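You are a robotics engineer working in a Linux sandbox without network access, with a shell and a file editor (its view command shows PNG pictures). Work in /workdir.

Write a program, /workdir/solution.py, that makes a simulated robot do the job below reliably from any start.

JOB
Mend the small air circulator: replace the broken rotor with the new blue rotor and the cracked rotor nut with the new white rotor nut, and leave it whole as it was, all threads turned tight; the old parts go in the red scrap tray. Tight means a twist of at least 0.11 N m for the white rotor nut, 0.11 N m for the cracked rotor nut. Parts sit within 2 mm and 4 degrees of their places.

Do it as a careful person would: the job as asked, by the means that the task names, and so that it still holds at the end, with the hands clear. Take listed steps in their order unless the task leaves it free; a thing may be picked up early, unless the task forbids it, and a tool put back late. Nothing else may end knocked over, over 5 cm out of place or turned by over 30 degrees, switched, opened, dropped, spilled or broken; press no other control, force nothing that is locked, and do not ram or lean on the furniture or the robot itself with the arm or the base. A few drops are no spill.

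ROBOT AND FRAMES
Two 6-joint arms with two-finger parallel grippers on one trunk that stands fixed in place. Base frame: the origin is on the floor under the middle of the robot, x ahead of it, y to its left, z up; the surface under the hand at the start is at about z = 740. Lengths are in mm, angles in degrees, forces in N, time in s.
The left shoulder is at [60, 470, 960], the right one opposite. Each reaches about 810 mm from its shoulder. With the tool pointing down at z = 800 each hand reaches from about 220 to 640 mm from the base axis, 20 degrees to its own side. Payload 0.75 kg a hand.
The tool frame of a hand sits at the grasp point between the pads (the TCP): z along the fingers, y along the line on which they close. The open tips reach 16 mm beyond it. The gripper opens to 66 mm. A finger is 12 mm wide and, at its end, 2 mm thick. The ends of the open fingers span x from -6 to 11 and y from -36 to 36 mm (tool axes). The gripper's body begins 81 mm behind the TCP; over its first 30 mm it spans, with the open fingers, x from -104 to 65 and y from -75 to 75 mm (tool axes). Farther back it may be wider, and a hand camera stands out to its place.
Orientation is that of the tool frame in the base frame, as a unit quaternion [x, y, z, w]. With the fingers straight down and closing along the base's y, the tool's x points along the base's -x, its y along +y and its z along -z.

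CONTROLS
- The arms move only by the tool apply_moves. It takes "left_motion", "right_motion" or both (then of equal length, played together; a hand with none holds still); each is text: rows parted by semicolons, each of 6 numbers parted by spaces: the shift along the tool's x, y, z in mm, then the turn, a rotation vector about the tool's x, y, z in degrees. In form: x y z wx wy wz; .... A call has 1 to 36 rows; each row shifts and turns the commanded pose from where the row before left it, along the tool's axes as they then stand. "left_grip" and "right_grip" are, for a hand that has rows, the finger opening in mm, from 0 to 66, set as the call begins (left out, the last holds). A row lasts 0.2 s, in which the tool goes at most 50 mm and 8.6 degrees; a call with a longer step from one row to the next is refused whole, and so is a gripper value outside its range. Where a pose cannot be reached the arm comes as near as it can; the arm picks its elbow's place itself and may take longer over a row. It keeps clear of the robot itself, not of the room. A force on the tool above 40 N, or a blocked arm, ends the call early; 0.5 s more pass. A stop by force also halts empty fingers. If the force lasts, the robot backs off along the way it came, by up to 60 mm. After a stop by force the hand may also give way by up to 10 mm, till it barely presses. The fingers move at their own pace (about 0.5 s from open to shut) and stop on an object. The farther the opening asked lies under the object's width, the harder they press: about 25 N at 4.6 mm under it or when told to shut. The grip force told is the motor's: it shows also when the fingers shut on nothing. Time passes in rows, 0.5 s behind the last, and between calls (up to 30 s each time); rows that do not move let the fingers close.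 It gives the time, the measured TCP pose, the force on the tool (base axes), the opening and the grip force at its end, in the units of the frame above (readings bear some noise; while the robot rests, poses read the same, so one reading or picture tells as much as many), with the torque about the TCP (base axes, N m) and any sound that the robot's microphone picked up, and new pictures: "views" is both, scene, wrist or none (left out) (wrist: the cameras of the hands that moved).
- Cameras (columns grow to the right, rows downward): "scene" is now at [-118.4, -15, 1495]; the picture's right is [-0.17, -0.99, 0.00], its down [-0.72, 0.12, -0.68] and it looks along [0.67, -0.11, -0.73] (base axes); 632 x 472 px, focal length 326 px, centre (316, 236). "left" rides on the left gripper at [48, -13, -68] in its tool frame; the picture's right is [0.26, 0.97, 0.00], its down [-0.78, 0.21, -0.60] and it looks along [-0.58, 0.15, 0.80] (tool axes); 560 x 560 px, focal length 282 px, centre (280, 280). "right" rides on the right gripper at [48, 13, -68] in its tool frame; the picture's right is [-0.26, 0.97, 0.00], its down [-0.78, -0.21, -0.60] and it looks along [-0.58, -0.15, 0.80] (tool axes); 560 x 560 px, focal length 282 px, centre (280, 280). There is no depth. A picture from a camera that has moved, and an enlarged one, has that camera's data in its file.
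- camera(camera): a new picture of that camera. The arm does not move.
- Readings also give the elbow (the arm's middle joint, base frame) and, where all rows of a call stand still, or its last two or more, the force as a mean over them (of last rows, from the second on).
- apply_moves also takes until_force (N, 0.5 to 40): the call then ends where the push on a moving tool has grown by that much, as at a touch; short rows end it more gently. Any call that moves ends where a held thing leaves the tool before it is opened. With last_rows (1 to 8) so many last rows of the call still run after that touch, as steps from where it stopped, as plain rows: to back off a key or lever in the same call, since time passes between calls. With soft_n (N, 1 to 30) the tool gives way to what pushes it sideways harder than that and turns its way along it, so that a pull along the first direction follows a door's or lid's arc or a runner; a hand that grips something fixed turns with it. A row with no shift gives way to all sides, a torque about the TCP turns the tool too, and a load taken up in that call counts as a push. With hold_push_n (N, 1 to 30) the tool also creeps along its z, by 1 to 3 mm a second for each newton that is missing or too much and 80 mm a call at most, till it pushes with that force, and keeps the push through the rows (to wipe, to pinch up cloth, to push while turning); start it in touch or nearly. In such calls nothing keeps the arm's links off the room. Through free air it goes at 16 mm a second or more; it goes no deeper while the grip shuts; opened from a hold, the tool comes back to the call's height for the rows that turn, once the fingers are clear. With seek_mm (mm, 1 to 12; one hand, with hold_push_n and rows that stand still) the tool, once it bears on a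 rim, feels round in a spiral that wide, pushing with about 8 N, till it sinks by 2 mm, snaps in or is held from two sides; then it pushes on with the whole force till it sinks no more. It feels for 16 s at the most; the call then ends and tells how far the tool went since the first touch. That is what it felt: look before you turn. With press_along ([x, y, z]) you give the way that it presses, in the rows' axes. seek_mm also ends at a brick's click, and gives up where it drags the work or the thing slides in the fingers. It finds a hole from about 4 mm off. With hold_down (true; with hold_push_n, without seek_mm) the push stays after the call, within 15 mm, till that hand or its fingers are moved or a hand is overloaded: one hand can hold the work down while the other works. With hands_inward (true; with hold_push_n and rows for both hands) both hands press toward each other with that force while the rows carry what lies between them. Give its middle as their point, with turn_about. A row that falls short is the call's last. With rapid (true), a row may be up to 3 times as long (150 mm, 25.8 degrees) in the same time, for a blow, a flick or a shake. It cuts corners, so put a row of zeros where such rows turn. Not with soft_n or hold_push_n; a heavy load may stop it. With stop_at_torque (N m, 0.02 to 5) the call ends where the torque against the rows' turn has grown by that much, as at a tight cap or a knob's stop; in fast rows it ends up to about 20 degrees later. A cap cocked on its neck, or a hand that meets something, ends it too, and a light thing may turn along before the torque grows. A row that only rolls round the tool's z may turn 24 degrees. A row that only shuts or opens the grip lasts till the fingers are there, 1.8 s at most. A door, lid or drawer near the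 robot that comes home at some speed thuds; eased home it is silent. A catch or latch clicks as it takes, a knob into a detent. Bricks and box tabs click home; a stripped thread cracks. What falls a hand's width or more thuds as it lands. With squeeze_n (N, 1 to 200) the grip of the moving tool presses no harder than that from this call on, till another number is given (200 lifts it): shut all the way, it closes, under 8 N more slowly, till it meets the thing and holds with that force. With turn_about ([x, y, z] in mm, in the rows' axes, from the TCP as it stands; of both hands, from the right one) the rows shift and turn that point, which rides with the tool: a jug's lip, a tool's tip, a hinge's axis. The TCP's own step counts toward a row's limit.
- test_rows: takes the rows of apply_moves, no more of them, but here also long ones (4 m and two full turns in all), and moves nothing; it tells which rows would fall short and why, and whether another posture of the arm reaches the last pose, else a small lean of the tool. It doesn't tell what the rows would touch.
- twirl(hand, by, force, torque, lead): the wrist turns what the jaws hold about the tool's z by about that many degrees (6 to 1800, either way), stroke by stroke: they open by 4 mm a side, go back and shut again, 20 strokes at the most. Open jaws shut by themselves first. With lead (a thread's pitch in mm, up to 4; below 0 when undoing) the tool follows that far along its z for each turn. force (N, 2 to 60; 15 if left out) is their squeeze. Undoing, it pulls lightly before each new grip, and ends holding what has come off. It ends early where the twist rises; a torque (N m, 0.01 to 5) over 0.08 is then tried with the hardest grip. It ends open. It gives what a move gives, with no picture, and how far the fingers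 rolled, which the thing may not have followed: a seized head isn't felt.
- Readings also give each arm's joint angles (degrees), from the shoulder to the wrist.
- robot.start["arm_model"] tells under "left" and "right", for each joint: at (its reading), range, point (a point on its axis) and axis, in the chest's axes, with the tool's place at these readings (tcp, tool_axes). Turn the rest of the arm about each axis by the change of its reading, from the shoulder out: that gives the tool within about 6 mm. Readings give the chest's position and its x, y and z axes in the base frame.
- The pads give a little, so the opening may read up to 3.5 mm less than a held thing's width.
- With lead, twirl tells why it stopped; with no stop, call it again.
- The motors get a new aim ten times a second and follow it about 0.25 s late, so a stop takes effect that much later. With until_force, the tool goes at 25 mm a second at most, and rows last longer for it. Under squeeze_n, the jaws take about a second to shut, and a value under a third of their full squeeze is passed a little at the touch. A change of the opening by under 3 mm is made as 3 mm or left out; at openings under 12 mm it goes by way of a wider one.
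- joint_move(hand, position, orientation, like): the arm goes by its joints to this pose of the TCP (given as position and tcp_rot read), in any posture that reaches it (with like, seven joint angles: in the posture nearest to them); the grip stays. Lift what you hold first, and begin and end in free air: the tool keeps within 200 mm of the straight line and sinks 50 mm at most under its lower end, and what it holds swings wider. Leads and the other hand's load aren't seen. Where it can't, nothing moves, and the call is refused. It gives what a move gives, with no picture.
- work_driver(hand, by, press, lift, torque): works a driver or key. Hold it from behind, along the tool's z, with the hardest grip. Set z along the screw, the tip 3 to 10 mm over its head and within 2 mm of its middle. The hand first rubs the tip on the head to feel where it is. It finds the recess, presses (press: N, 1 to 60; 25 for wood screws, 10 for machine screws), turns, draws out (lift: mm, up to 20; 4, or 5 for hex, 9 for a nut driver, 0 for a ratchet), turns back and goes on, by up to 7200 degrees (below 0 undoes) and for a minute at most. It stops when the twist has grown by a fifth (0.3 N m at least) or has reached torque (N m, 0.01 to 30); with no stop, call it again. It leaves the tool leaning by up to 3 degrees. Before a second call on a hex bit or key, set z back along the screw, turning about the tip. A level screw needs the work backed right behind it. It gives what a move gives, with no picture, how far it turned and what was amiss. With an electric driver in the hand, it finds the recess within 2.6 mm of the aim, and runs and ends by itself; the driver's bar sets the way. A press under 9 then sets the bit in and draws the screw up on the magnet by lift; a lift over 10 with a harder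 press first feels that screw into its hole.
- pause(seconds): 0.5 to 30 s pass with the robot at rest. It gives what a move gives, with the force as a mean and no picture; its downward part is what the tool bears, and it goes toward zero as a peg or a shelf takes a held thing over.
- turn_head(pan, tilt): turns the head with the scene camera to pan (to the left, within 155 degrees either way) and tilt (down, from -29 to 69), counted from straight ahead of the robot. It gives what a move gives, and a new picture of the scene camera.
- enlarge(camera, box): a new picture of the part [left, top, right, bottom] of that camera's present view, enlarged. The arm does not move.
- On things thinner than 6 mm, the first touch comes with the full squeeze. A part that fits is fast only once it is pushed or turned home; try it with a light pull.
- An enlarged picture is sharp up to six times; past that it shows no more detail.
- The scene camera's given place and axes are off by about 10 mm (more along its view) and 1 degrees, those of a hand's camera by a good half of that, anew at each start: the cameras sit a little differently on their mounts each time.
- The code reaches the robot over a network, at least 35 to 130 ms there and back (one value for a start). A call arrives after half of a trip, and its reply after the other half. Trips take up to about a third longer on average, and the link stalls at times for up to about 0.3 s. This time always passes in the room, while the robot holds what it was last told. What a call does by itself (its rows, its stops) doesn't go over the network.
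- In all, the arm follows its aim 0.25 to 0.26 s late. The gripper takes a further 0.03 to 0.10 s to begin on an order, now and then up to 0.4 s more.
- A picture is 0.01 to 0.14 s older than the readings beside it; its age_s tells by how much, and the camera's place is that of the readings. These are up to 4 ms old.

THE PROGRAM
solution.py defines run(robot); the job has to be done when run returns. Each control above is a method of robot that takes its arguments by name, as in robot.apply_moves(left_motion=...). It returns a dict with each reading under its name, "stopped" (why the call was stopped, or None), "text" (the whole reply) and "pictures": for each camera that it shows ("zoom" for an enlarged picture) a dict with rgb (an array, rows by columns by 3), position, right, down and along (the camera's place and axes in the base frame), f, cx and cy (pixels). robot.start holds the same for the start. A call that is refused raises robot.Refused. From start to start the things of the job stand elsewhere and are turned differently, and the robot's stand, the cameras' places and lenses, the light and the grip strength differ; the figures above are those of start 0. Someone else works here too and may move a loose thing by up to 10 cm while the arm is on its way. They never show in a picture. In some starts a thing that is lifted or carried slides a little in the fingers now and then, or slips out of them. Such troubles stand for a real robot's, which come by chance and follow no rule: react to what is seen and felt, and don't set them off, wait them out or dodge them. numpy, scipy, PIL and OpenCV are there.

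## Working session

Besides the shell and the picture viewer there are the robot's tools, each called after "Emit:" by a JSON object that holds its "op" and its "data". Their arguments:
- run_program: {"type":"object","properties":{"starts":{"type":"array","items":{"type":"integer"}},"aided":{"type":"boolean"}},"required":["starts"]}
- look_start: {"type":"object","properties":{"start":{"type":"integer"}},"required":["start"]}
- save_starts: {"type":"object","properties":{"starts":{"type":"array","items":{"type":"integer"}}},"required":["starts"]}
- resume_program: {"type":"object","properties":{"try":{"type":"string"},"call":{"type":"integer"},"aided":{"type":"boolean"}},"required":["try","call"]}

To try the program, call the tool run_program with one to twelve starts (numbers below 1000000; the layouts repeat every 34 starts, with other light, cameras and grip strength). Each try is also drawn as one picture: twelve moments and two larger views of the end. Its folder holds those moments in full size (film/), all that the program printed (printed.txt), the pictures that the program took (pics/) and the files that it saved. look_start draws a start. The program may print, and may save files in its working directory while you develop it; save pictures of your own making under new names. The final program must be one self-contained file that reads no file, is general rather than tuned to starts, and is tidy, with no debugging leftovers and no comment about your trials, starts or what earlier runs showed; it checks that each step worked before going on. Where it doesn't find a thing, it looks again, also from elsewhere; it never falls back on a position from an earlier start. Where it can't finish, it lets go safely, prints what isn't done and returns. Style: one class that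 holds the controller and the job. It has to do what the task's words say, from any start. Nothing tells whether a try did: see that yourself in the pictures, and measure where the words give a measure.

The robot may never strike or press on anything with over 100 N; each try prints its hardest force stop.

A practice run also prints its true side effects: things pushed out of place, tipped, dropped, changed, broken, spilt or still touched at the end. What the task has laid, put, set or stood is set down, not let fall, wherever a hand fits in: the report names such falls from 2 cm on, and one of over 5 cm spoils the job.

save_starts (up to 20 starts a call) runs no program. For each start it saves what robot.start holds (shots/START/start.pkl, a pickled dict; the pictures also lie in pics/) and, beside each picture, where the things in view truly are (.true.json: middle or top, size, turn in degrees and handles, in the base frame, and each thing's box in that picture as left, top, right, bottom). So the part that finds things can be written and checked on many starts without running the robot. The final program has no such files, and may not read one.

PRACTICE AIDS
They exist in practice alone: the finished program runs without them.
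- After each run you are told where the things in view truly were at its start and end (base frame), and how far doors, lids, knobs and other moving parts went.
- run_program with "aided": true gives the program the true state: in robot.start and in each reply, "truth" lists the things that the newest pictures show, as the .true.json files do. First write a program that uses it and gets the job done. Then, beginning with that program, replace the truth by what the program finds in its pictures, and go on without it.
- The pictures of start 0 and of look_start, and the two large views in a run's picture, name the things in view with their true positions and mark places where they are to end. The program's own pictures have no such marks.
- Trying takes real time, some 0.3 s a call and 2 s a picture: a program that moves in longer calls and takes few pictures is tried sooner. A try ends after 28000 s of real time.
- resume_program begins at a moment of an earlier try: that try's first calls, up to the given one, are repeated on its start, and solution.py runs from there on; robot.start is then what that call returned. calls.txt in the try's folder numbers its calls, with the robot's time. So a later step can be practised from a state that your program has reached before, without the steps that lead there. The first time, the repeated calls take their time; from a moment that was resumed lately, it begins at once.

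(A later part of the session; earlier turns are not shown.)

```bash
cd /workdir && cat src/parts.py
```

```text
    # ------------------------------------------------------------------ the things

    @staticmethod
    def make_thing(name, outline, pitch, state="fixed", seat=None, level=0, turns=(0,), grain=1.0, **sizes):
        """A thing that can be found by its outline, searched in steps of its pitch and at these turns.

        A loose thing also has a radius, a height, and a tint (log of red and of blue over green, and of brightness)
        on a patch of some radius. A part has the width and height of its grip, a seat in the fan,
        the height over that seat at which it enters it, and how far in it must be to have found its way.
        """
        return SimpleNamespace(name=name, outline=outline, pitch=pitch, state=state, seat=seat, level=level,
                               turns=turns, grain=grain, pose=frame(level * UP), proud=0, refuted=[],
                               seen=state != "missing", shaken=False, **sizes)

    def make_parts(self):
        make = self.make_thing
        nut = dict(pitch=2.5, seat=100 * UP, grain=3, radius=14, height=18, width=24.2, grip=5, entry=10, bite=1.8,
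                   pinch=0, room=2.5, core=9, patch=12)
        rotor = dict(pitch=4, seat=72 * UP, turns=range(-36, 36, 6), radius=63, height=28, width=30.8, grip=18,
                     entry=38, bite=4, pinch=1.5, room=0.6, core=12, patch=40)
        self.fan = make("fan", self.fan_outline, 2, radius=101)
        self.rim = make("fan's rim", self.round_outline, 2, radius=101)
        self.lugs = make("lugs", self.lug_outline, 1.5)
        self.tray = make("scrap tray", tray_outline, 8, "missing", turns=range(-90, 90, 6), grain=2.5, radius=85,
                         height=8, patch=90, tint=(0.65, -0.09, -0.07))
        self.pins = [make("guard pin", partial(silhouette, PIN, RED), 1.5, "fitted", lug + 93 * UP, grain=1.5,
                          radius=9, height=25, width=14.3, grip=16.5, entry=11, bite=7, pinch=0.5, core=17, latched=True,
                          patch=8, tint=(0.46, -0.68, 0))
                     for lug in LUGS]
        self.guard = make("guard", self.guard_outline, 3, "fitted", 94 * UP, turns=range(-90, 90, 3),
                          radius=101, height=42, width=40.7, grip=33, entry=7, bite=4.2, pinch=3, room=3, core=38,
                          patch=24, tint=(-0.32, 0, 0.08))
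        self.old_nut = make("cracked rotor nut", lambda eye: self.nut_outline(self.old_nut, RED, eye), state="fitted",
                            tint=(0.35, -0.32, -0.17), **nut)
        self.new_nut = make("white rotor nut", lambda eye: self.nut_outline(self.new_nut, WHITE, eye), state="missing",
                            tint=(0.02, -0.05, 0.41), **nut)
        self.old_rotor = make("broken rotor", partial(rotor_outline, YELLOW), state="fitted", tint=(0.12, -0.46, 0.2), **rotor)
        self.new_rotor = make("blue rotor", partial(rotor_outline, BLUE), state="missing", tint=(-0.37, 0.27, 0.15), **rotor)
        self.parts = [*self.pins, self.guard, self.old_nut, self.old_rotor, self.new_nut, self.new_rotor]
        self.follow_fan()

    def fan_outline(self, eye):
        if self.guard.state != "fitted":
            return np.vstack([rim_outline(100, 2.9, 102), ring(100 * UP, 74.9, DARK, 60)])
        rows = rim_outline(104.2, 3.35)
        for pin, lug in zip(self.pins, LUGS):
            if pin.state == "fitted":
                head = far_side(ring(lug + 115.9 * UP, 8.5, ORANGE, 40), eye)
                rows = np.vstack([rows[norm((rows[:, :3] - lug)[:, :2], axis=1) > 13], head])
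        return rows

    def round_outline(self, eye):
        """What the fan shows at any turn."""
        if self.guard.state != "fitted":
            return np.vstack([ring(100 * UP, 82, WHITE, 120), ring(100 * UP, 74.9, DARK, 60)])
        return np.vstack([ring(104.2 * UP, 82, WHITE, 120), far_side(ring(134.2 * UP, 20.9, TEAL, 48), eye)])

    def lug_outline(self, eye):
        rows = self.fan_outline(eye)
        return rows[norm(rows[:, :2], axis=1) > 83]

    def guard_outline(self, eye):
        """The hub, and for the turn the pins or bare lugs. Pins hang straight in the held guard, else they may lean."""
        held = self.guard.state == "held"
        bare = [pin.state != "fitted" for pin in self.pins]
        rows = [far_side(ring(40.2 * UP, 20.9, TEAL, 60 if held or any(bare) else 180), eye)]
        rim = rim_outline(10.2, 3.35)
        for empty, lug in zip(bare, LUGS):
            if empty:
                rows += [edge(0.92 * lug + [10 * side, 0, 10.2], 1.07 * lug + [10 * side, 0, 10.2], [side, 0, 0], WHITE, 8)
                         for side in (1, -1)]
            else:
                foot = lug - 0.8 * held * UP
                rows.append(placed(frame(foot), silhouette(PIN[3:], RED, eye - foot))[::1 if held else 2])
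                rim = rim[norm((rim[:, :3] - lug)[:, :2], axis=1) > 13]
        return np.vstack(rows + [rim] * (held or any(bare)))

    @staticmethod
    def nut_outline(nut, colour, eye):
        """In the hand's shade a nut's own colour doesn't stand out."""
        return silhouette(NUT, ANY if nut.state == "held" else colour, eye)

    def seat_of(self, part):
        """Where a part's foot belongs: in the fan, or for a pin in the guard, wherever that stands."""
        if part in self.pins and self.guard.state == "loose":
            return carry(self.guard.pose, part.seat - self.guard.seat)
        return carry(self.fan.pose, part.seat)

    def follow_fan(self):
        for part in self.parts:
            if part.state == "fitted":
                part.pose, part.level = self.fan.pose @ frame(part.seat + part.proud * UP), part.seat[2] + part.proud

    def locate(self, view, thing, span):
        """Measure a standing thing within span of where it is believed to be. Tells whether it is there."""
        body = self.fan if thing is self.rim else thing
        pose = upright(np.r_[body.pose[:2, 3], body.level], turn_of(body.pose))
        pose = self.scan(view, thing, pose, span, thing.turns)[1]
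        relative = inv(view.pose) @ pose
        distance = norm(carry(relative, thing.outline(inv(relative)[:3, 3])[:, :3]), axis=1).mean()
        doubt = 8 if thing.shaken else 1 if view.camera == "right" else 3
        turn = 4 if len(thing.turns) > 1 else 1.5 if thing is self.fan else 0.01
        result = self.match(view, relative, thing.outline, [4, 4, 0.8 * doubt, 0.3 * doubt, 0.3 * doubt, turn],
                            max(4, 1.5 * thing.pitch * view.focal / distance), grain=thing.grain)
        found = result.hits >= 15 and result.share > 0.55 and result.odds < 25
        if found:
            body.pose = view.pose @ result.pose
        if body is self.fan:
            self.follow_fan()
        return found

    def sight(self, arm, thing, span=10):
        """Take a picture from the hand and locate the thing in it."""
        view = self.look(arm, thing.pose[:3, 3] + 10 * UP if thing.radius < 20 else None)
        if arm.held:
            relative = inv(self.lens(arm, arm.fit)) @ arm.held.in_hand
            self.hide(view, carry(relative, arm.held.outline(inv(relative)[:3, 3])[:, :3]))
        return self.locate(view, thing, span)

    def confirm(self, arm, thing, span=14):
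        if not self.sight(arm, thing, span):
            raise Setback("the %s isn't seen where it should be" % thing.name)

    def survey(self):
        """Measure the fan from above its middle: its place by the rim, then its turn by the lugs."""
        arm, fan = self.right, self.fan
        self.park(self.left)
        for _ in range(4):
            heading = turn_of(fan.pose)
            pose = aim(fan.pose[:3, 3] + 8 * along(heading), heading)
            self.travel(arm, self.raised(arm, pose, self.safe_height()), grip=66)
            view = self.look(arm)
            if self.locate(view, self.rim, 60):
                score, fan.pose = self.scan(view, self.lugs, fan.pose, 0, np.arange(-60, 110) - heading)
                if score > (0.35 if abs(turn_of(fan.pose) - heading) < 4 else 0.7) and self.locate(view, fan, 2):
                    return
        raise Setback("the fan isn't seen where it should be")

    def measure_hold(self, arm):
        """Measure how the held part sits in the fingers. Tells whether it was seen."""
        part = arm.held
        view = self.look(arm, carry(self.tool(arm), self.pinch(part)) if part.radius < 20 else None)
        pinch = inv(part.in_hand) @ frame(self.pinch(part))
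        jacobian = slopes(lambda x: step_of(pinch @ nudge(x) @ inv(pinch)), np.zeros(6))[1]
        spread = jacobian @ np.diag(np.square([2, 0.5, 2, 0.7, 3, 3 if part.radius > 20 else 1])) @ jacobian.T
        relative = inv(self.lens(arm, arm.fit)) @ part.in_hand
        starts = [(2, 0), (5, 0), (10, 0)] + [(4, turn) for turn in (-3, 3) if part is self.guard]
        result = max((self.match(view, relative, part.outline, spread * reach / 2, reach * view.focal / 110,
                                 np.eye(6)[5] * turn, part.grain) for reach, turn in starts),
                     key=lambda result: result.hits - result.odds)
        seen = result.hits >= 15 and result.share > 0.6
        if seen:
            part.in_hand = self.lens(arm, arm.fit) @ result.pose
        return seen

    def lose(self, arm):
        """The held part is gone from the fingers: expect it below them. A falling guard may throw its pins out."""
        part, arm.held = arm.held, None
        for thing in [part] + self.pins * (part is self.guard):
            thing.state, thing.pose = "fallen", frame(self.tool(arm)[:3, 3] * [1, 1, 0])
        raise Setback("the %s slipped out of the fingers" % part.name)

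    def search(self, thing):
        """Look for a missing thing with the head and from a hand where it last was; then from the hands all over."""
        places = [thing.pose[:3, 3] * [1, 1, 0]] if thing.seen else []
        if len(thing.refuted) > 1:
            places += [np.array([x, y, 0.0]) for y in (-380, -130, 100, 330) for x in (-110, 30)]
        views = []
        for place in places:
            for arm in sorted(self.arms, key=lambda arm: norm(place - self.mount(arm)[:3, 3])):
                if arm.views and not arm.held:
                    self.park(self.other(arm))
                    self.travel(arm, self.outlook(arm, place, 0, 0, 220), grip=66)
                    views.append(self.look(arm))
                    break
        for arm in self.arms:
            self.park(arm)
        score, place, view = max((self.likeliest(view, thing) for view in views + [self.overview()]),
                                 key=lambda find: find[0])
        if score < (0.07 if thing.state == "fallen" else 0.15):
            thing.refuted.append(self.fan.pose[:2, 3])
            raise Setback("the %s isn't seen" % thing.name)
        thing.state, thing.level, thing.seen = "loose", self.floor(place), True
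        guess = upright(np.r_[place, thing.level], turn_of(thing.pose))
        score, pose = self.scan(view, thing, guess, thing.patch, thing.turns)
        thing.pose = pose if score > 0.3 else guess

    def likeliest(self, view, thing):
        """The best score for the thing's tint in the view, with its place and the view."""
        for x, y, radius, top in self.bulk(thing):
            hull = np.vstack([ring([x, y, 0], 0.8 * radius, ANY), ring([x, y, top], radius + 2, ANY)])
            self.hide(view, carry(inv(view.pose), hull[:, :3]))
        score, places = self.tint_map(view, thing, -30 * along(90), 560)
        places = places[..., :2]
        on_board = ((BOARD[0] + 12 < places) & (places < BOARD[1] - 12)).all(-1)
        near = thing.seen & (norm(places - thing.pose[:2, 3], axis=-1) < 130)
        score *= (np.abs(places[..., 0]) < 220) * (0.2 + 0.4 * near + 0.4 * (on_board | (thing in (self.guard, *self.pins))))
        for place in thing.refuted[1:] + [self.seat_of(pin)[:2] for pin in self.pins if pin.state == "fitted"]:
            score *= norm(places - place, axis=-1) > 15
        best = np.unravel_index(score.argmax(), score.shape)
        return score[best] / (1 if thing.seen else 0.6), places[best], view

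    def examine(self, part):
        """Look for a fallen part, in the fan or round it. Tells whether it was seen how it lies."""
        place = self.fan.pose[:3, 3] + 80 * UP
        if len(part.refuted) != (0 if norm((part.pose[:3, 3] - place)[:2]) < 100 else 2):
            with suppress(Setback):
                self.search(part)
                place = part.pose[:3, 3] + part.height * UP
        part.state = "fallen"
        for _ in range(2):
            views, aimed = self.look_round(place, part), place
            place = self.middle_of(views, part, aimed)
            if norm(place - aimed) < 45:
                break
        for lift in (0, 1, -1):
            share, pose = self.lie_of(views, part, place + 5 * lift * part.pitch * UP)
            if share > 0.5:
                part.pose, part.level, part.refuted = pose, self.floor(pose[:3, 3]), []
                return True
        part.refuted.append(part.pose[:2, 3])
        return False

    def look_round(self, place, part):
        """Views of a place from three sides, from the nearer hand."""
        arm = min(self.arms, key=lambda arm: norm(place - self.mount(arm)[:3, 3]))
        self.park(self.other(arm))
        middle, views = np.r_[place[0], max(place[1], WALL + 200), place[2]], []
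        for turn in (-95, 0, 95):
            distance = max(110 + part.radius, self.safe_height() - place[2])
            self.travel(arm, self.outlook(arm, middle, turn, 16, distance), grip=66)
            views.append(self.look(arm, place if part.radius < 20 else None))
        return views

    def lie_of(self, views, part, place):
        """Try a part at all tilts round this place. Gives the best share of its outline that fits, and that pose."""
        tilts = range(0, 181 if part.radius < 20 else 76, 15)
        poses = [frame(place, spin(tilt * along(way))) @ frame(-part.core * UP)
                 for tilt in tilts for way in np.linspace(0, 360, int(2.5 + 23 * np.sin(np.radians(tilt))))[1:]]
        turns = part.turns[::len(part.turns) // 13 + 1]
        scans = [[self.scan(view, part, pose, 3 * part.pitch, turns) for view in views] for pose in poses]
        scans.sort(key=lambda finds: -sum(score for score, _ in finds))
        return max((self.match_views(views, part, pose) for finds in scans[:5] for _, pose in finds),
                   key=lambda find: find[0])

    def middle_of(self, views, part, near):
        """The point near a place at which these views agree best on the part's tint."""
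        finds = []
        for height in range(-10 - int(0.7 * part.height), 150, 4):
            maps = [self.tint_map(view, part, np.r_[near[:2], height], 90 + part.patch) for view in views]
            score, places = np.mean([score for score, _ in maps], axis=0), maps[0][1]
            in_fan = norm((places - self.fan.pose[:3, 3])[..., :2], axis=-1) < 50
            score *= ~in_fan | (places[..., 2] > 30 + 2 * part.core)
            finds.append((score.max(), places.reshape(-1, 3)[score.argmax()]))
        return max(finds, key=lambda find: find[0])[1]

    def match_views(self, views, part, pose):
        """Fit a part's whole pose to several views. Gives the share of its outline that fits, and the pose."""
        for reach in (2.5 * part.pitch, part.pitch, part.pitch / 2):
            spread, shares = np.diag(np.square([1, 1, 1, 2, 2, 2])) * reach ** 2, []
            for view in views:
                relative = inv(view.pose) @ pose
                result = self.match(view, relative, part.outline, spread, reach * view.focal / norm(relative[:3, 3]), grain=1.3)
                pose, spread = view.pose @ result.pose, inv(inv(spread) + result.information) + 0.2 * np.eye(6)
                shares.append(result.share)
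        return np.mean(shares), pose

    def floor(self, place):
        """The height of the tray's floor at this place, or the board's, or that of the table beside it."""
        if self.tray.seen and self.beside_tray(place) < 0:
            return TRAY_FLOOR
        return 0 if (BOARD[0] < place[:2]).all() and (place[:2] < BOARD[1]).all() else GUARD_REST[2]

    def beside_tray(self, place):
        """How far places lie outside the tray's rim."""
        return (np.abs((place[..., :2] - self.tray.pose[:2, 3]) @ self.tray.pose[:2, :2]) - TRAY).max(-1)

    # ------------------------------------------------------------------ planning

    @staticmethod
    def pinch(part):
        """The point between the pads that lies on the held part's axis."""
        return np.array([part.pinch, 0, 11.0])

    def grip_pose(self, part, place, heading, lean, roll=0):
        """The tool's pose for holding the part upright with its foot at the place."""
        height = part.grip + 8 * np.sin(np.radians(abs(lean))) + 5 * np.cos(np.radians(lean))
        return aim(place + height * UP, heading, lean) @ upright(0, -roll) @ frame(-self.pinch(part))

    @staticmethod
    def carry_pose(part, target, heading):
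        """The tool's pose that stands the held part at the target; without a heading, turned like it, too."""
        tool = inv(part.in_hand)
        if heading is None:
            return target @ tool
        return upright(target[:3, 3], heading + 90 - bearing(tool[:3, 1])) @ tool

    def bulk(self, but):
        """Upright cylinders round all that stands about, but for one part."""
        rows = [np.c_[carry(self.fan.pose, FAN_BULK[:, :3] * [1, 1, 0])[:, :2], FAN_BULK[:, 2:]],
                [[x, y, 16, 12] for x, y, _ in HOLDERS]]
        for part in self.parts:
            if part is not but and (part.state == "loose" or part.state == "fitted" == self.guard.state):
                radius = 72 if part is self.guard and but in self.pins and but.state == "held" else part.radius
                rows.append([[*part.pose[:2, 3], radius, part.level + part.height]])
        return np.vstack(rows)

    def clearance(self, arm, part, pose):
        """How far the open hand keeps from all else at this pose; for a fallen part, the fingers go where it lies."""
        fingers = mirrored(FINGER_CORNERS + [0, part.width / 2 + 7, 0])
        points = carry(pose, np.vstack([fingers, mirrored(BODY_CORNERS), carry(arm.lens, CAMERA_CORNERS)]))
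        bulk = self.bulk(part)
        beside = norm(points[:, None, :2] - bulk[:, :2], axis=2) - bulk[:, 2]
        rooms = np.maximum(beside - 2, points[:, 2:] - bulk[:, 3]).min(1)
        body = points[len(fingers):]
        ground = np.where(self.beside_tray(body) < 25, 27, 5)
        return min((body[:, 2] - ground).min(), rooms[len(fingers) * (part.state == "fallen"):].min())

    def heading_for(self, arm, part, place, lean):
        """The most fitting heading at which the arm can hold the part at this place and above it, or None."""
        best = self.azimuth(arm, place)
        if part is self.guard:
            turn = turn_of(self.fan.pose) if place[2] > 50 else turn_of(part.pose) * (part.state == "loose")
            headings = [turn + GUARD_HEADING]
        elif part in self.pins and place[2] > 50:
            headings = np.linspace(turn_of(self.fan.pose), best, 5)
        else:
            headings = best + np.array(sorted(range(-150, 151, 15), key=abs))
        poses = [self.grip_pose(part, place, heading, lean) for heading in headings]
        rooms = [10 if place[2] > 50 else min(self.clearance(arm, part, pose), 10) for pose in poses]
        for k in sorted(range(len(poses)), key=lambda k: 0.4 * k - rooms[k]):
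            if rooms[k] > 3 and all(self.joints_for(arm, shifted(poses[k], lift * UP), 10) is not None
                                    for lift in (part.entry + 26, 0)):
                return headings[k]
        return None

    def plan(self, arm, part, places, leans=range(0, 51, 5)):
        """The least lean at which the arm can hold the part at all these places, with a heading for each."""
        for lean in leans:
            headings = [self.heading_for(arm, part, place, lean) for place in places]
            if None not in headings:
                return SimpleNamespace(lean=lean, headings=headings)
        return None

    def taker(self, part):
        """The arm that brings a part to its place."""
        return self.left if part in (self.old_nut, self.old_rotor) else self.right

    def plan_fallen(self, part):
        """The arm, lean and tool pose for a fallen part: fingers level, and as nearly along its axis as may be."""
        small, choices = part.radius < 20, []
        for lean in range(-180, 180, 5) if small else range(-30, 31, 10):
            for heading in bearing(part.pose[2, :3]) + np.arange(0, 360, 15):
                pose = part.pose @ (aim(part.height / 2 * UP, heading, lean) @ frame(-self.pinch(part)) if small
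                                    else self.grip_pose(part, 0, heading, lean))
                pose = shifted(pose, max(part.level + 2 - carry(pose, FINGER_EDGES)[..., 2].min(), 0) * UP)
                for arm in self.arms if abs(pose[2, 1]) < 0.15 else ():
                    away = abs(wrapped(bearing(pose[:3, 1]) - 90 - self.azimuth(arm, pose[:3, 3])))
                    to_tray = small and arm is self.left is self.taker(part)
                    cost = (180 - tilt_of(pose) if to_tray else abs(lean)) + 60 * (arm is not self.taker(part))
                    choices.append((cost + away / 15, arm, lean, pose))
        for _, arm, lean, pose in sorted(choices, key=lambda choice: choice[0]):
            if (arm is self.right or part is not self.guard) and self.clearance(arm, part, pose) > 4 and all(
                    self.joints_for(arm, pose @ frame(-back * UP), 10) is not None for back in (0, HOVER)):
                return arm, lean, pose
        raise Setback("neither hand can get at the %s" % part.name)

    def least_lean(self, part, heading, spare=4):
        """How far the right hand must lean to reach a part on the fan at this heading, with some reach to spare."""
        for lean in range(45):
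            pose = self.grip_pose(part, part.pose[:3, 3] + 8 * UP, heading, lean)
            if self.joints_for(self.right, pose, spare) is not None:
                break
        return lean

    def free_spot(self, arm, part):
        """A free spot on the board that this arm and the part's taker reach, with the fingers as upright as may be."""
        arms, bulk = (arm, self.taker(part)), self.bulk(part)
        spots = [np.array([x, y, 0.0]) for x in range(-160, 60, 10) for y in range(-250, 300, 10)]
        spots.sort(key=lambda spot: max(abs(norm(spot - self.mount(arm)[:3, 3]) - 520) for arm in arms))
        for margin, leans in ((60 if arm is arms[1] else 20, (0, 10)), (20, (0, 20)), (10, (0, 10, 20, 30, 40))):
            for spot in spots:
                room = min((norm(bulk[:, :2] - spot[:2], axis=1) - bulk[:, 2]).min(), self.beside_tray(spot))
                if room > part.radius + margin and all(
                        self.plan(arm, part, [spot], [part.lean] if arm.held is part else leans) for arm in arms):
                    return spot
        raise Setback("there is no room to set the %s down" % part.name)
```

```bash
cd /workdir && cat src/head.py
```

```text
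"""Mend the small air circulator: exchange its rotor and rotor nut, and close it again.

Places are given in the work frame: its origin is on the parts board under the fan's
shaft, its axes run along the board's edges. Each arm is calibrated against the fan
with its own camera, and every part is measured in the hand before it is fitted.
"""
from contextlib import suppress
from functools import partial
from types import SimpleNamespace

import cv2
import numpy as np
from numpy.linalg import inv, norm
from scipy.spatial.transform import Rotation

# The arms: the six joints in use, their friction and sag (degrees) and stiffness (N mm / degree).
JOINTS = [0, 1, 3, 4, 5, 6]
FRICTION = np.array([0.25, 0.55, 0.55, 0.1, 0.15, 0.25])
SAG = np.array([0, -0.92, -0.6, 0, 0, 0])
SAG_PER_REACH = np.array([0, -0.0027, -0.0005, 0, 0, 0])
STIFFNESS = np.array([750, 4600, 3950, 180, 650, 180])
# Calibration: the camera on the hand (6), the joint offsets (6) and the arm's mount (6).
FIT_SPREAD = np.array([6, 6, 6, 0.7, 0.7, 0.7, 1, 1, 1, 3, 3, 3, 18, 18, 8, 1, 1, 1])
VIEW_NOISE = np.array([0.2, 0.2, 0.2, 0.06, 0.06, 0.06])
BOARD_HEIGHT = 749
HOVER = 35
UP = np.array([0.0, 0.0, 1.0])

# Colours, as weights on the white-balanced red, green and blue, and on the redness regardless of shade.
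WHITE = np.array([1, 1, 1, 0]) / 3
DARK = -WHITE
ORANGE = np.array([1.0, 0, -1, 0])
BLUE = -ORANGE
TEAL = np.array([-1.0, 1, 0, 0])
YELLOW = np.array([0, 1.0, -1, 0])
RED = np.array([0, 0, 0, 1.0])
ANY = np.zeros(4)

# The hand, in the tool's frame: one finger's edges and hull (from its pad), and corners of the body.
FINGER_EDGES = np.array([[[8.35, 1.18, 15.88], [13.77, 11.19, -9.43]],
                         [[5.95, 0.35, 16.42], [-1.98, 0.12, 15.69]],
                         [[-1.5, 0.16, 15.85], [-15.85, 3.72, -27.81]]])
FINGERTIP = np.array([3.0, 0, 16])
FINGER_HULL = np.array([[-3, -0.3, 17.5], [9.5, -0.3, 17.5], [10, 4, 17.5], [-24, 4, -50], [27, 6, -50],
                        [27, 55, -45], [-24, 55, -45]])
FINGER_CORNERS = np.array([[11, 3, 16], [-6, 3, 16], [14, 12, -10], [20, 25, -35], [-18, 25, -35]])
BODY_CORNERS = np.array([[x, y, -81] for x in (-30, -10, 10, 30) for y in (35, 55, 75)]
                        + [[x, y, -81] for x in (-65, -85, -106) for y in (8, 25)]
                        + [[x, y, z] for x in (-50, 0, 50) for y in (0, 50) for z in (-130, -180, -230)])
CAMERA_CORNERS = np.array([[x, y, z] for x in (-11, 11) for y in (-11, 11) for z in (0, -18)])

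# The work place. Bulk is given as upright cylinders: x, y, radius, top.
BOARD = np.array([[-183.8, -308.8], [143.8, 438.8]])
HOLDERS = np.array([[-130.0, -185, 0], [-130, -245, 0]])
TRAY, TRAY_FLOOR = (129, 80), 4
GUARD_REST, GUARD_GATE = np.array([-20.0, -420, -9]), np.array([-10.0, -230, 30])
WALL = -590
LUGS = np.array([[0.0, -92, 0], [0, 92, 0]])
FAN_BULK = np.array([[0, 0, 83, 101], [0, -92, 12, 108], [0, 92, 12, 108], [-90, 0, 12, 85], [90, 0, 12, 85]])

THREAD_PITCH, THREAD_LENGTH, TIGHT = 1.0, 6.1, 0.11
STROKE = 135
FINE_STEP = 0.8
# The hand's heading from the guard's, at which its camera sees both pins.
GUARD_HEADING = 4

# Outlooks for calibrating: the place looked at, heading from the arm's bearing, lean, distance.
RIGHT_OUTLOOKS = [(60 * UP, 0, 20, 200), (60 * UP, 70, 20, 150), (60 * UP, -70, 20, 150),
                  (136 * UP, -70, 5, 55), (136 * UP, 70, 5, 55), (136 * UP, 0, 30, 55),
                  (HOLDERS[1], 0, 5, 55), (HOLDERS[1], 70, 0, 55), (HOLDERS[1], -70, 0, 55)]
LEFT_OUTLOOKS = [(np.array([-60, 100, 60.0]), 0, 20, 200), (60 * UP, 0, 35, 200), (np.array([-60, 100, 60.0]), 40, 15, 150),
                 (136 * UP, 0, 45, 60)]

# Turned parts, as (radius, height) over their foot, and the corners of one rotor blade.
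PIN = [(1.56, 0), (2.82, 2.1), (2.82, 11), (7, 11), (7, 21.3), (8.5, 21.3), (8.5, 23), (5, 24.5)]
NUT = [(12.6, 0), (12.6, 12.9), (10, 16.3), (4, 17.8)]
BLADE = np.array([[u, v, 9.1 + 0.33 * v] for u, v in
                  [(24, -10.1), (46.3, -18.6), (60, -10.75), (62.5, 7.7), (51, 22.3), (24, 12.2)]])


def frame(position=(0, 0, 0), rotation=np.eye(3)):
    pose = np.eye(4)
    pose[:3, :3] = rotation
    pose[:3, 3] = position
    return pose


def spin(degrees):
    return cv2.Rodrigues(np.radians(np.asarray(degrees, float)))[0]


def nudge(step):
    """The pose for a shift in mm and a rotation vector in degrees."""
    return frame(step[:3], spin(step[3:6]))


def step_of(pose):
    return np.r_[pose[:3, 3], Rotation.from_matrix(pose[:3, :3]).as_rotvec(degrees=True)]


def carry(pose, points):
    return np.asarray(points, float) @ pose[:3, :3].T + pose[:3, 3]


def bearing(vector):
    return np.degrees(np.arctan2(vector[1], vector[0]))


def along(heading):
    return np.array([np.cos(np.radians(heading)), np.sin(np.radians(heading)), 0])


def aim(position, heading, lean=0):
    """A tool pose with the fingers down, leaning and looking toward the heading."""
    return frame(position, spin([0, 0, heading]) @ spin([0, -lean, 0]) @ np.diag([-1.0, 1, -1]))


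def shifted(pose, shift):
    return frame(shift) @ pose


def upright(place, turn=0):
    return frame(place, spin(turn * UP))


def turn_of(pose):
    return bearing(pose[:3, 0])


def tilt_of(pose):
    return np.degrees(np.arctan2(norm(pose[:2, 2]), pose[2, 2]))


def wrapped(angle):
    return (angle + 180) % 360 - 180


def mirrored(points):
    return np.vstack([points, points * [1, -1, 1]])


def slopes(function, x):
    """The value of a function and its numerical Jacobian."""
    value = function(x)
    return value, np.array([(function(x + 1e-3 * unit) - value) / 1e-3 for unit in np.eye(len(x))]).T


def contrast(inner, outer, colours):
    """By how much the inner samples have more of these colours; for ANY, by how much they differ at all."""
    change = inner - outer
    return np.where(colours.any(-1), (change * colours).sum(-1), norm(change * (1.7 * WHITE + 1.5 * RED), axis=-1))


# An outline has one row for each edge point: place, tangent, outward direction, colour inside.
def ring(centre, radius, colour, count=32):
    angles = np.arange(count) * 2 * np.pi / count
    out = np.c_[np.cos(angles), np.sin(angles), np.zeros(count)]
    return np.c_[centre + radius * out, np.cross(UP, out), out, np.tile(colour, (count, 1))]


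def edge(start, end, out, colour, count):
    start, end = np.asarray(start, float), np.asarray(end, float)
    places = start + np.outer((np.arange(count) + 0.5) / count, end - start)
    return np.c_[places, np.tile(np.r_[(end - start) / norm(end - start), out, colour], (count, 1))]


def rectangle(centre, halves, colour, count):
    rows = []
    for k in range(4):
        out = along(90 * k)
        middle, side = centre + out * halves[k % 2], np.cross(UP, out) * halves[1 - k % 2] * 0.82
        rows.append(edge(middle - side, middle + side, out, colour, count))
    return np.vstack(rows)


def placed(pose, outline):
    rotation = pose[:3, :3].T
    return np.c_[carry(pose, outline[:, :3]), outline[:, 3:6] @ rotation, outline[:, 6:9] @ rotation, outline[:, 9:]]


def far_side(outline, eye):
    return outline[((outline[:, :3] - eye) * outline[:, 6:9]).sum(1) > 0]


def silhouette(profile, colour, eye):
    """The outline of a turned part as seen from the eye."""
    profile = np.array(profile, float)
    rows = [ring(UP * height, radius, colour, int(16 + 2 * radius)) for radius, height in profile]
    for (r0, z0), (r1, z1) in zip(profile, profile[1:]):
        cosine = (r0 + (r1 - r0) * (eye[2] - z0) / max(z1 - z0, 1e-3)) / max(norm(eye[:2]), 1e-3)
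        for side in (1, -1) if z1 - z0 > 2 and abs(cosine) < 0.98 else ():
            out = along(bearing(eye) + side * np.degrees(np.arccos(cosine)))
            rows.append(edge(out * r0 + UP * z0, out * r1 + UP * z1, out, colour, int(z1 - z0)))
    rows = np.vstack(rows)
    rays = rows[:, :3] - eye
    passing = rows[:, None, :3] + (rays / norm(rays, axis=1)[:, None])[:, None] * np.arange(-30, 30, 0.25)[:, None]
    solid = np.interp(passing[..., 2], profile[:, 1], profile[:, 0], 0, 0)
    return rows[(norm(passing[..., :2], axis=2) > solid - 0.03).all(1)]


def rotor_outline(colour, eye):
    """Five blades, less what the hub hides of them, and the bore."""
    blade = np.vstack([edge(a, b, np.cross(b - a, UP) / norm(b - a), colour, int(norm(b - a) / 3.5))
                       for a, b in zip(BLADE, BLADE[1:])])
    rows = np.vstack([placed(upright(0, 72 * k), blade) for k in range(5)])
    rays = rows[:, :3] - eye
    rows = rows[norm(eye[:2] + rays[:, :2] * (28 - eye[2]) / rays[:, 2:], axis=1) > 19]
    return np.vstack([rows, ring(28 * UP, 3.05, DARK - 0.5 * colour, 24)])


def rim_outline(height, bore, reach=101):
    """The outer edge of the fan's or the guard's rim, with the ends and holes of both lugs."""
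    rim = ring(height * UP, 82, WHITE, 120)
    rows = [rim[np.abs(rim[:, 0]) > 14]]
    for lug in LUGS:
        end = lug * reach / 92 + height * UP
        rows += [ring(lug + height * UP, bore, DARK, 20), edge(end - [7, 0, 0], end + [7, 0, 0], lug / 92, WHITE, 5)]
    return np.vstack(rows)


def tray_outline(eye):
    return rectangle(14 * UP, TRAY, RED, 20)


class Setback(Exception):
    """A step of the job did not work."""


class Mender:
    """The controller of both arms, and the job."""

    def __init__(self, robot):
        self.robot = robot
        self.now = robot.start
        self.origin = np.array([0.0, 0.0, BOARD_HEIGHT])
        self.arms = [self.make_arm("left", 1), self.make_arm("right", -1)]
        self.left, self.right = self.arms
        self.greys, self.head_error, self.twists = {}, np.eye(4), []
        self.stop = ""
        self.make_parts()
```

```bash
cd /workdir && cat src/motion.py
```

```text
    # ------------------------------------------------------------------ kinematics

    def make_arm(self, name, side):
        model = self.now["arm_model"][name]
        axes, points = np.array(model["axis"])[JOINTS], np.array(model["point"])[JOINTS]
        shoulder = np.r_[points[0, :2], points[1, 2]]
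        tool_axes = Rotation.from_matrix(np.transpose(model["tool_axes"])).as_matrix()
        lens = Rotation.from_euler("ZYX", [90 - side * 14.87, 0, -36.62], degrees=True).as_matrix()
        arm = SimpleNamespace(
            name=name, side=side, at=np.array(model["at"])[JOINTS], limits=np.array(model["range"])[JOINTS],
            axes=axes / norm(axes, axis=1)[:, None], points=points - shoulder,
            shoulder=shoulder + np.round(self.now["chest position"]),
            tool=frame(model["tcp"] - shoulder, tool_axes), lens=frame([47.7, -side * 13.5, -68.4], lens),
            fit=np.zeros(18), doubt=np.diag(FIT_SPREAD ** 2), views=[], sag=SAG.copy(), friction=FRICTION.copy(),
            wound=0, held=None, in_step=False)
        self.read_arm(arm)
        arm.command = self.aim_for(arm, arm.q)
        return arm

    @staticmethod
    def forward(arm, q, jacobian=False):
        """The tool's pose from the shoulder; on request also its change for each degree of a joint."""
        pose, axes, points = np.eye(4), [], []
        for axis, point, turn in zip(arm.axes, arm.points, q - arm.at):
            axes.append(pose[:3, :3] @ axis)
            points.append(carry(pose, point))
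            rotation = spin(axis * turn)
            pose = pose @ frame(point - rotation @ point, rotation)
        pose = pose @ arm.tool
        if jacobian:
            return pose, np.vstack([np.radians(np.cross(axes, pose[:3, 3] - points)).T, np.transpose(axes)])
        return pose

    def inverse(self, arm, goal, q):
        for _ in range(40):
            pose, jacobian = self.forward(arm, q, True)
            error = np.r_[goal[:3, 3] - pose[:3, 3], step_of(goal @ inv(pose))[3:]]
            change = np.linalg.solve(jacobian, error)
            largest = np.abs(change).max()
            q = q + change * min(1, 15 / (largest + 1e-9))
            q[2] = max(q[2], 12)
            if largest < 0.01:
                return q
        return None

    def read_arm(self, arm):
        """Take the joints from the last reply; the tool's position refines their rounded readings."""
        angles = np.array(self.now[arm.name + "_joint angles"])[JOINTS]
        pose, jacobian = self.forward(arm, angles, True)
        miss = self.now[arm.name + "_position"] - arm.shoulder - pose[:3, 3]
        arm.q = angles + jacobian[:3].T @ np.linalg.solve(jacobian[:3] @ jacobian[:3].T + 3 * np.eye(3), miss)
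        arm.gap = self.now[arm.name + "_finger_gap"]

    def mount(self, arm, fit=None):
        return frame(arm.shoulder - self.origin) @ nudge((arm.fit if fit is None else fit)[12:])

    def tool(self, arm, q=None, fit=None):
        """Where the tool truly is, in the work frame."""
        q, fit = arm.q if q is None else q, arm.fit if fit is None else fit
        return self.mount(arm, fit) @ self.forward(arm, q + fit[6:12])

    @staticmethod
    def lens(arm, fit):
        return shifted(arm.lens, fit[:3]) @ frame(rotation=spin(fit[3:6]))

    def other(self, arm):
        return self.left if arm is self.right else self.right

    def azimuth(self, arm, place):
        return bearing(place - self.mount(arm)[:3, 3])

    def joints_for(self, arm, pose, spare=0):
        """The joint angles that put the tool at this pose, or None where the arm can't reach so far beyond it."""
        goal = inv(self.mount(arm)) @ pose
        wrist = carry(goal, [0, 0, -200])
        if not 190 + spare < norm(wrist) < 596 - spare or carry(pose, mirrored(BODY_CORNERS))[:, 1].min() < WALL:
            return None
        q = np.array([bearing(wrist) * arm.axes[0, 2], 15, 80, 0, 70, 0])
        q[5] = bearing(self.forward(arm, q)[:3, :3].T @ goal[:3, 0]) * np.sign(arm.axes[5] @ arm.tool[:3, 2])
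        q = self.inverse(arm, goal, q)
        if q is None:
            return None
        q = q - arm.fit[6:12]
        wrist_bent = q[4] > 4 + spare
        return q if wrist_bent and (q > arm.limits[:, 0] + 4).all() and (q < arm.limits[:, 1] - 4).all() else None

    # ------------------------------------------------------------------ moving

    def call(self, control, **arguments):
        try:
            reply = getattr(self.robot, control)(**arguments)
        except self.robot.Refused as refusal:
            raise Setback("the robot refused a call (%s)" % refusal)
        if "left_position" in reply:
            self.now = reply
            for arm in self.arms:
                self.read_arm(arm)
        for sound in (reply.get("heard") or "").split(", "):
            if sound in ("pop", "snap"):
                self.hear_catch(sound == "snap")
        return reply

    def hear_catch(self, latched):
        """A pin's catch was heard: that of the pin at the right hand, else it is unknown which."""
        near = [pin for pin in self.pins if norm((self.seat_of(pin) - self.tool(self.right)[:3, 3])[:2]) < 30]
        for pin in near or [pin for pin in self.pins if pin.latched != latched]:
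            pin.latched = latched if near else None

    def aim_for(self, arm, q):
        """The command under which the soft joints would rest at these angles, friction aside."""
        return q + arm.sag + SAG_PER_REACH * (norm(self.forward(arm, q)[:2, 3]) - 450)

    def at_ease(self, arm):
        """The command that neither presses nor moves a joint; the present one where that is near enough."""
        present, neutral = arm.command - arm.wound, self.aim_for(arm, arm.q)
        return np.where(np.abs(present - neutral) < [0.08, 0.15, 0.25, 0.4, 0.15, 0.4], present, neutral)

    def play(self, arm, commands, grip=None, **options):
        """Command these joint angles, one a row. Tells whether all rows ran."""
        if grip is not None:
            options[arm.name + "_grip"] = float(grip)
        for first in range(0, len(commands), 36):
            batch = commands[first:first + 36]
            poses = [self.forward(arm, q) for q in [arm.command, *batch]]
            rows = [" ".join("%.3f" % v for v in step_of(inv(a) @ b)) for a, b in zip(poses, poses[1:])]
            stopped = self.call("apply_moves", **{arm.name + "_motion": ";".join(rows)}, **options)["stopped"]
            arm.command, self.stop = batch[-1], stopped or ""
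            if stopped:
                arm.command, arm.wound, arm.in_step = self.aim_for(arm, arm.q), 0, False
                self.regain_command(arm)
            if arm.held and (arm.gap < arm.held.width - 4 or "left the tool" in self.stop):
                self.lose(arm)
            if stopped:
                return False
        return True

    def regain_command(self, arm):
        """Rows only add up, and a stop loses their count; so command an absolute pose again."""
        if not arm.in_step or not arm.held:
            pose = shifted(self.forward(arm, arm.command), arm.shoulder)
            with suppress(Setback):
                self.call("joint_move", hand=arm.name, position=pose[:3, 3].tolist(),
                          orientation=Rotation.from_matrix(pose[:3, :3]).as_quat().tolist(),
                          like=list(self.now[arm.name + "_joint angles"]))
                arm.in_step = True

    def move(self, arm, pose, pace=22, free=True, **options):
        """Go straight to the pose, leading each joint by its sag and friction. Pace is in mm a row."""
        goal = self.joints_for(arm, pose)
        if goal is None:
            raise Setback("the %s arm can't reach a place it needs" % arm.name)
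        start, end = self.forward(arm, arm.q)[:3, 3], self.forward(arm, goal)[:3, 3]
        length, turn = norm(end - start), np.abs(goal - arm.q).max()
        count = int(max(2, np.sqrt(length * 12 / pace), length / pace, turn / 4) + 0.99)
        path = [arm.q]
        for share in (1 - np.cos(np.pi * np.arange(1, count + 1) / count)) / 2:
            blend = arm.q + share * (goal - arm.q)
            q = self.inverse(arm, frame(start + share * (end - start), self.forward(arm, blend)[:3, :3]), blend)
            path.append(blend if q is None else q)
        return self.follow(arm, path, free, **options)

    def follow(self, arm, path, free=False, wound=0, **options):
        """Run through these joint angles. In free air, learn the arm's sag from where it ends."""
        lead = np.clip(arm.command - arm.wound - self.aim_for(arm, arm.q), -arm.friction, arm.friction)
        commands, arm.wound = [], wound
        for before, q in zip(path, path[1:]):
            lead = np.clip(lead + 8 * (q - before), -arm.friction, arm.friction)
            commands.append(self.aim_for(arm, q) + lead + wound)
        if not self.play(arm, self.spaced(arm, commands, 3 if options.get("rapid") else 1), **options):
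            return False
        if free and arm.in_step:
            sure = np.abs(lead) >= arm.friction
            arm.sag = arm.sag + 0.6 * sure * np.clip(path[-1] - arm.q, -0.8, 0.8) * [0, 1, 1, 0, 0, 0]
        return True

    def spaced(self, arm, commands, haste=1):
        """Put in further rows wherever a step would be too long for one, and two in which the arm comes to rest."""
        rows, last = [], arm.command
        for q in commands:
            step = step_of(inv(self.forward(arm, last)) @ self.forward(arm, q))
            length = max(norm(step[:3]) / 42, norm(step[3:]) / 7.5, np.abs(q - last).max() / 7.5)
            rows.extend(np.linspace(last, q, int(length / haste) + 2)[1:])
            last = q
        return rows + [last, last]

    def safe_height(self):
        """The height at which an empty hand passes over the fan and whatever may lie on it."""
        if "fallen" in (self.guard.state, self.old_rotor.state, self.new_rotor.state):
            return 220
        return 177 if self.guard.state == "fitted" else 157

    def travel(self, arm, pose, **options):
        """Rise to a safe height, cross over, and come down to the pose."""
        here = self.tool(arm)
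        height, part = self.safe_height(), arm.held
        if part:
            height += part.grip + part.radius * norm((here @ part.in_hand)[:2, 2])
        if norm((pose - here)[:2, 3]) < 25 and abs(wrapped(turn_of(pose) - turn_of(here))) < 20:
            height = min(height, max(here[2, 3], pose[2, 3]))
        if here[2, 3] < height - 8:
            self.move(arm, self.raised(arm, here, height), free=False)
        self.regain_command(arm)
        stops = [self.raised(arm, pose, height), pose] if pose[2, 3] < height - 8 else [pose]
        if not all(self.move(arm, stop, **options) for stop in stops):
            raise Setback("the %s arm was stopped on its way" % arm.name)

    def rise(self, arm, distance, **options):
        here = self.tool(arm)
        self.move(arm, self.raised(arm, here, here[2, 3] + distance), free=False, **options)

    def raised(self, arm, pose, height):
        """The pose brought to this height, leaning outward as far as the reach needs."""
        place = np.r_[pose[:2, 3], height]
        hinge = along(self.azimuth(arm, place) - 90)
        for lean in range(0, 41, 2):
            high = frame(place, spin(hinge * lean) @ pose[:3, :3])
            if self.joints_for(arm, high, 4) is not None:
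                break
        return high

    def levers(self, arm, point):
        """How far a point on the tool goes for a degree of each joint."""
        pose, jacobian = self.forward(arm, arm.q + arm.fit[6:12], True)
        swing = np.radians(np.cross(jacobian[3:].T, pose[:3, :3] @ point)).T
        return self.mount(arm)[:3, :3] @ (jacobian[:3] + swing)

    def winding(self, arm, point, push):
        """How far each joint's command must lead for the point to push down with this force."""
        return -push * np.degrees(self.levers(arm, point)[2]) / STIFFNESS

    def creep(self, arm, point, goal, push=0, sticky=1):
        """One fine step of a point on the tool, by waist, shoulder and wrist alone.

        The other joints stay stuck in their friction, so they add no error. Gives the change asked of each joint.
        """
        change = np.zeros(6)
        used = [0, 1, 4]
        change[used] = np.linalg.solve(self.levers(arm, point)[:, used], goal - carry(self.tool(arm), point))
        change *= np.abs(change) > [0.025, 0.06, 1, 1, 0.08, 1]
        led = self.aim_for(arm, arm.q + change) + np.sign(change) * arm.friction * sticky
        command = np.where(change, led, self.at_ease(arm))
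        if np.any(arm.wound):
            command[3] = (arm.command - arm.wound)[3]
        arm.wound = self.winding(arm, point, push)
        self.play(arm, self.spaced(arm, [command + arm.wound]))
        return change

    def settle(self, arm, point, goal, slack, tries):
        """Bring a point on the tool to the goal in free air, learning what moves each joint. Gives the miss."""
        for attempt in range(tries + 1):
            miss = carry(self.tool(arm), point) - goal
            left = miss * UP * (abs(miss[2]) < 1.7)
            if norm(miss - left) < slack or attempt == tries:
                return miss
            before = arm.q
            asked = self.creep(arm, point, goal + left)
            way, drift = np.sign(asked), (arm.q - before)[2]
            short = way * (before + asked - arm.q)
            short = np.clip(np.where(short > 0.8 * np.abs(asked), np.maximum(short, 0.1), short), -0.5, 0.5)
            arm.sag = arm.sag + 0.35 * short * way
            arm.sag[2] -= (drift + 0.3 * FRICTION[2] * np.sign(drift)) * (abs(drift) > 0.08)
            arm.friction = np.clip(arm.friction + 0.35 * short * [1, 0, 0, 0, 1, 0], FRICTION / 2, FRICTION + 0.3)

    def centre(self, arm, point, goal):
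        """Bring a point on the tool to rest at the goal. Tells whether it got there."""
        for tries in (4, 2, 2, 2):
            self.settle(arm, point, goal, 0.9, tries)
            blocked = self.now[arm.name + "_wrist_force"][2] > 6
            self.relax(arm)
            miss = carry(self.tool(arm), point) - goal
            if blocked or norm(miss[:2]) < 1.8 and -3.5 < miss[2] < 2.8:
                break
        return norm(miss[:2]) < 3.5 and miss[2] < 4

    def lower(self, arm, point, goal, force):
        """Step a point on the tool down to the goal, unless it bears with this force first. Gives the height reached.

        The shoulder makes the steps, and the wrist keeps to a line; they shake it so that its friction doesn't count.
        """
        push, idle, place = 0, 1.5, carry(self.tool(arm), point)
        for _ in range(24):
            step = min(place[2] - goal[2], 2)
            if step < 0.6 or push > force + 4:
                break
            self.creep(arm, point, np.r_[goal[:2], place[2] - step], push, [1, 1, 1, 1, 0, 1])
            before, place = place, carry(self.tool(arm), point)
            short, borne = step - (before - place)[2], self.now[arm.name + "_wrist_force"][2]
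            if short < 0.3 * step:
                idle = min(idle, borne)
            elif short > 0.6 * step and borne > idle + force:
                break
            push += 0.7 * short * max(1, force / 6 * (short > 0))
        return place[2]

    def glide(self, arm, point, miss, skew):
        """Carry a downward move on by one fine step, steering against a point's miss and the hand's skew.

        The joints go on the way they came, so that their friction stays taken up.
        """
        command = self.inverse(arm, shifted(self.forward(arm, arm.command), -FINE_STEP * UP), arm.command)
        waist, wrist = np.linalg.solve(self.levers(arm, point)[:2, [0, 4]], -miss[:2])
        command[4] += 0.35 * wrist
        change, neutral = np.array([waist, 0, 0, 0, 0, skew]), self.aim_for(arm, arm.q)
        lead = np.sign(change) * np.maximum(np.sign(change) * (command - neutral), 0.3 * FRICTION) + 0.6 * change
        self.play(arm, self.spaced(arm, [np.where(np.abs(change) > [0.035, 1, 1, 1, 1, 0.12], neutral + lead, command)]))

    def rock(self, arm, angle):
        """Roll the hand to and fro while it bears on."""
        shares = np.sin(np.linspace(0, 2 * np.pi, 13))
        self.play(arm, [arm.command + np.eye(6)[5] * angle * share for share in shares[1:]])

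    def set_grip(self, arm, opening, **options):
        self.play(arm, [arm.command], grip=opening, **options)

    def relax(self, arm):
        """Stop pressing: command the pose that the arm has."""
        command, arm.wound = self.at_ease(arm), 0
        self.play(arm, self.spaced(arm, [command]))

    def park(self, arm):
        pose = aim(arm.shoulder - self.origin + [260, 0, 30], 0)
        if norm((self.tool(arm) - pose)[:3, 3]) > 40:
            self.travel(arm, pose)
```

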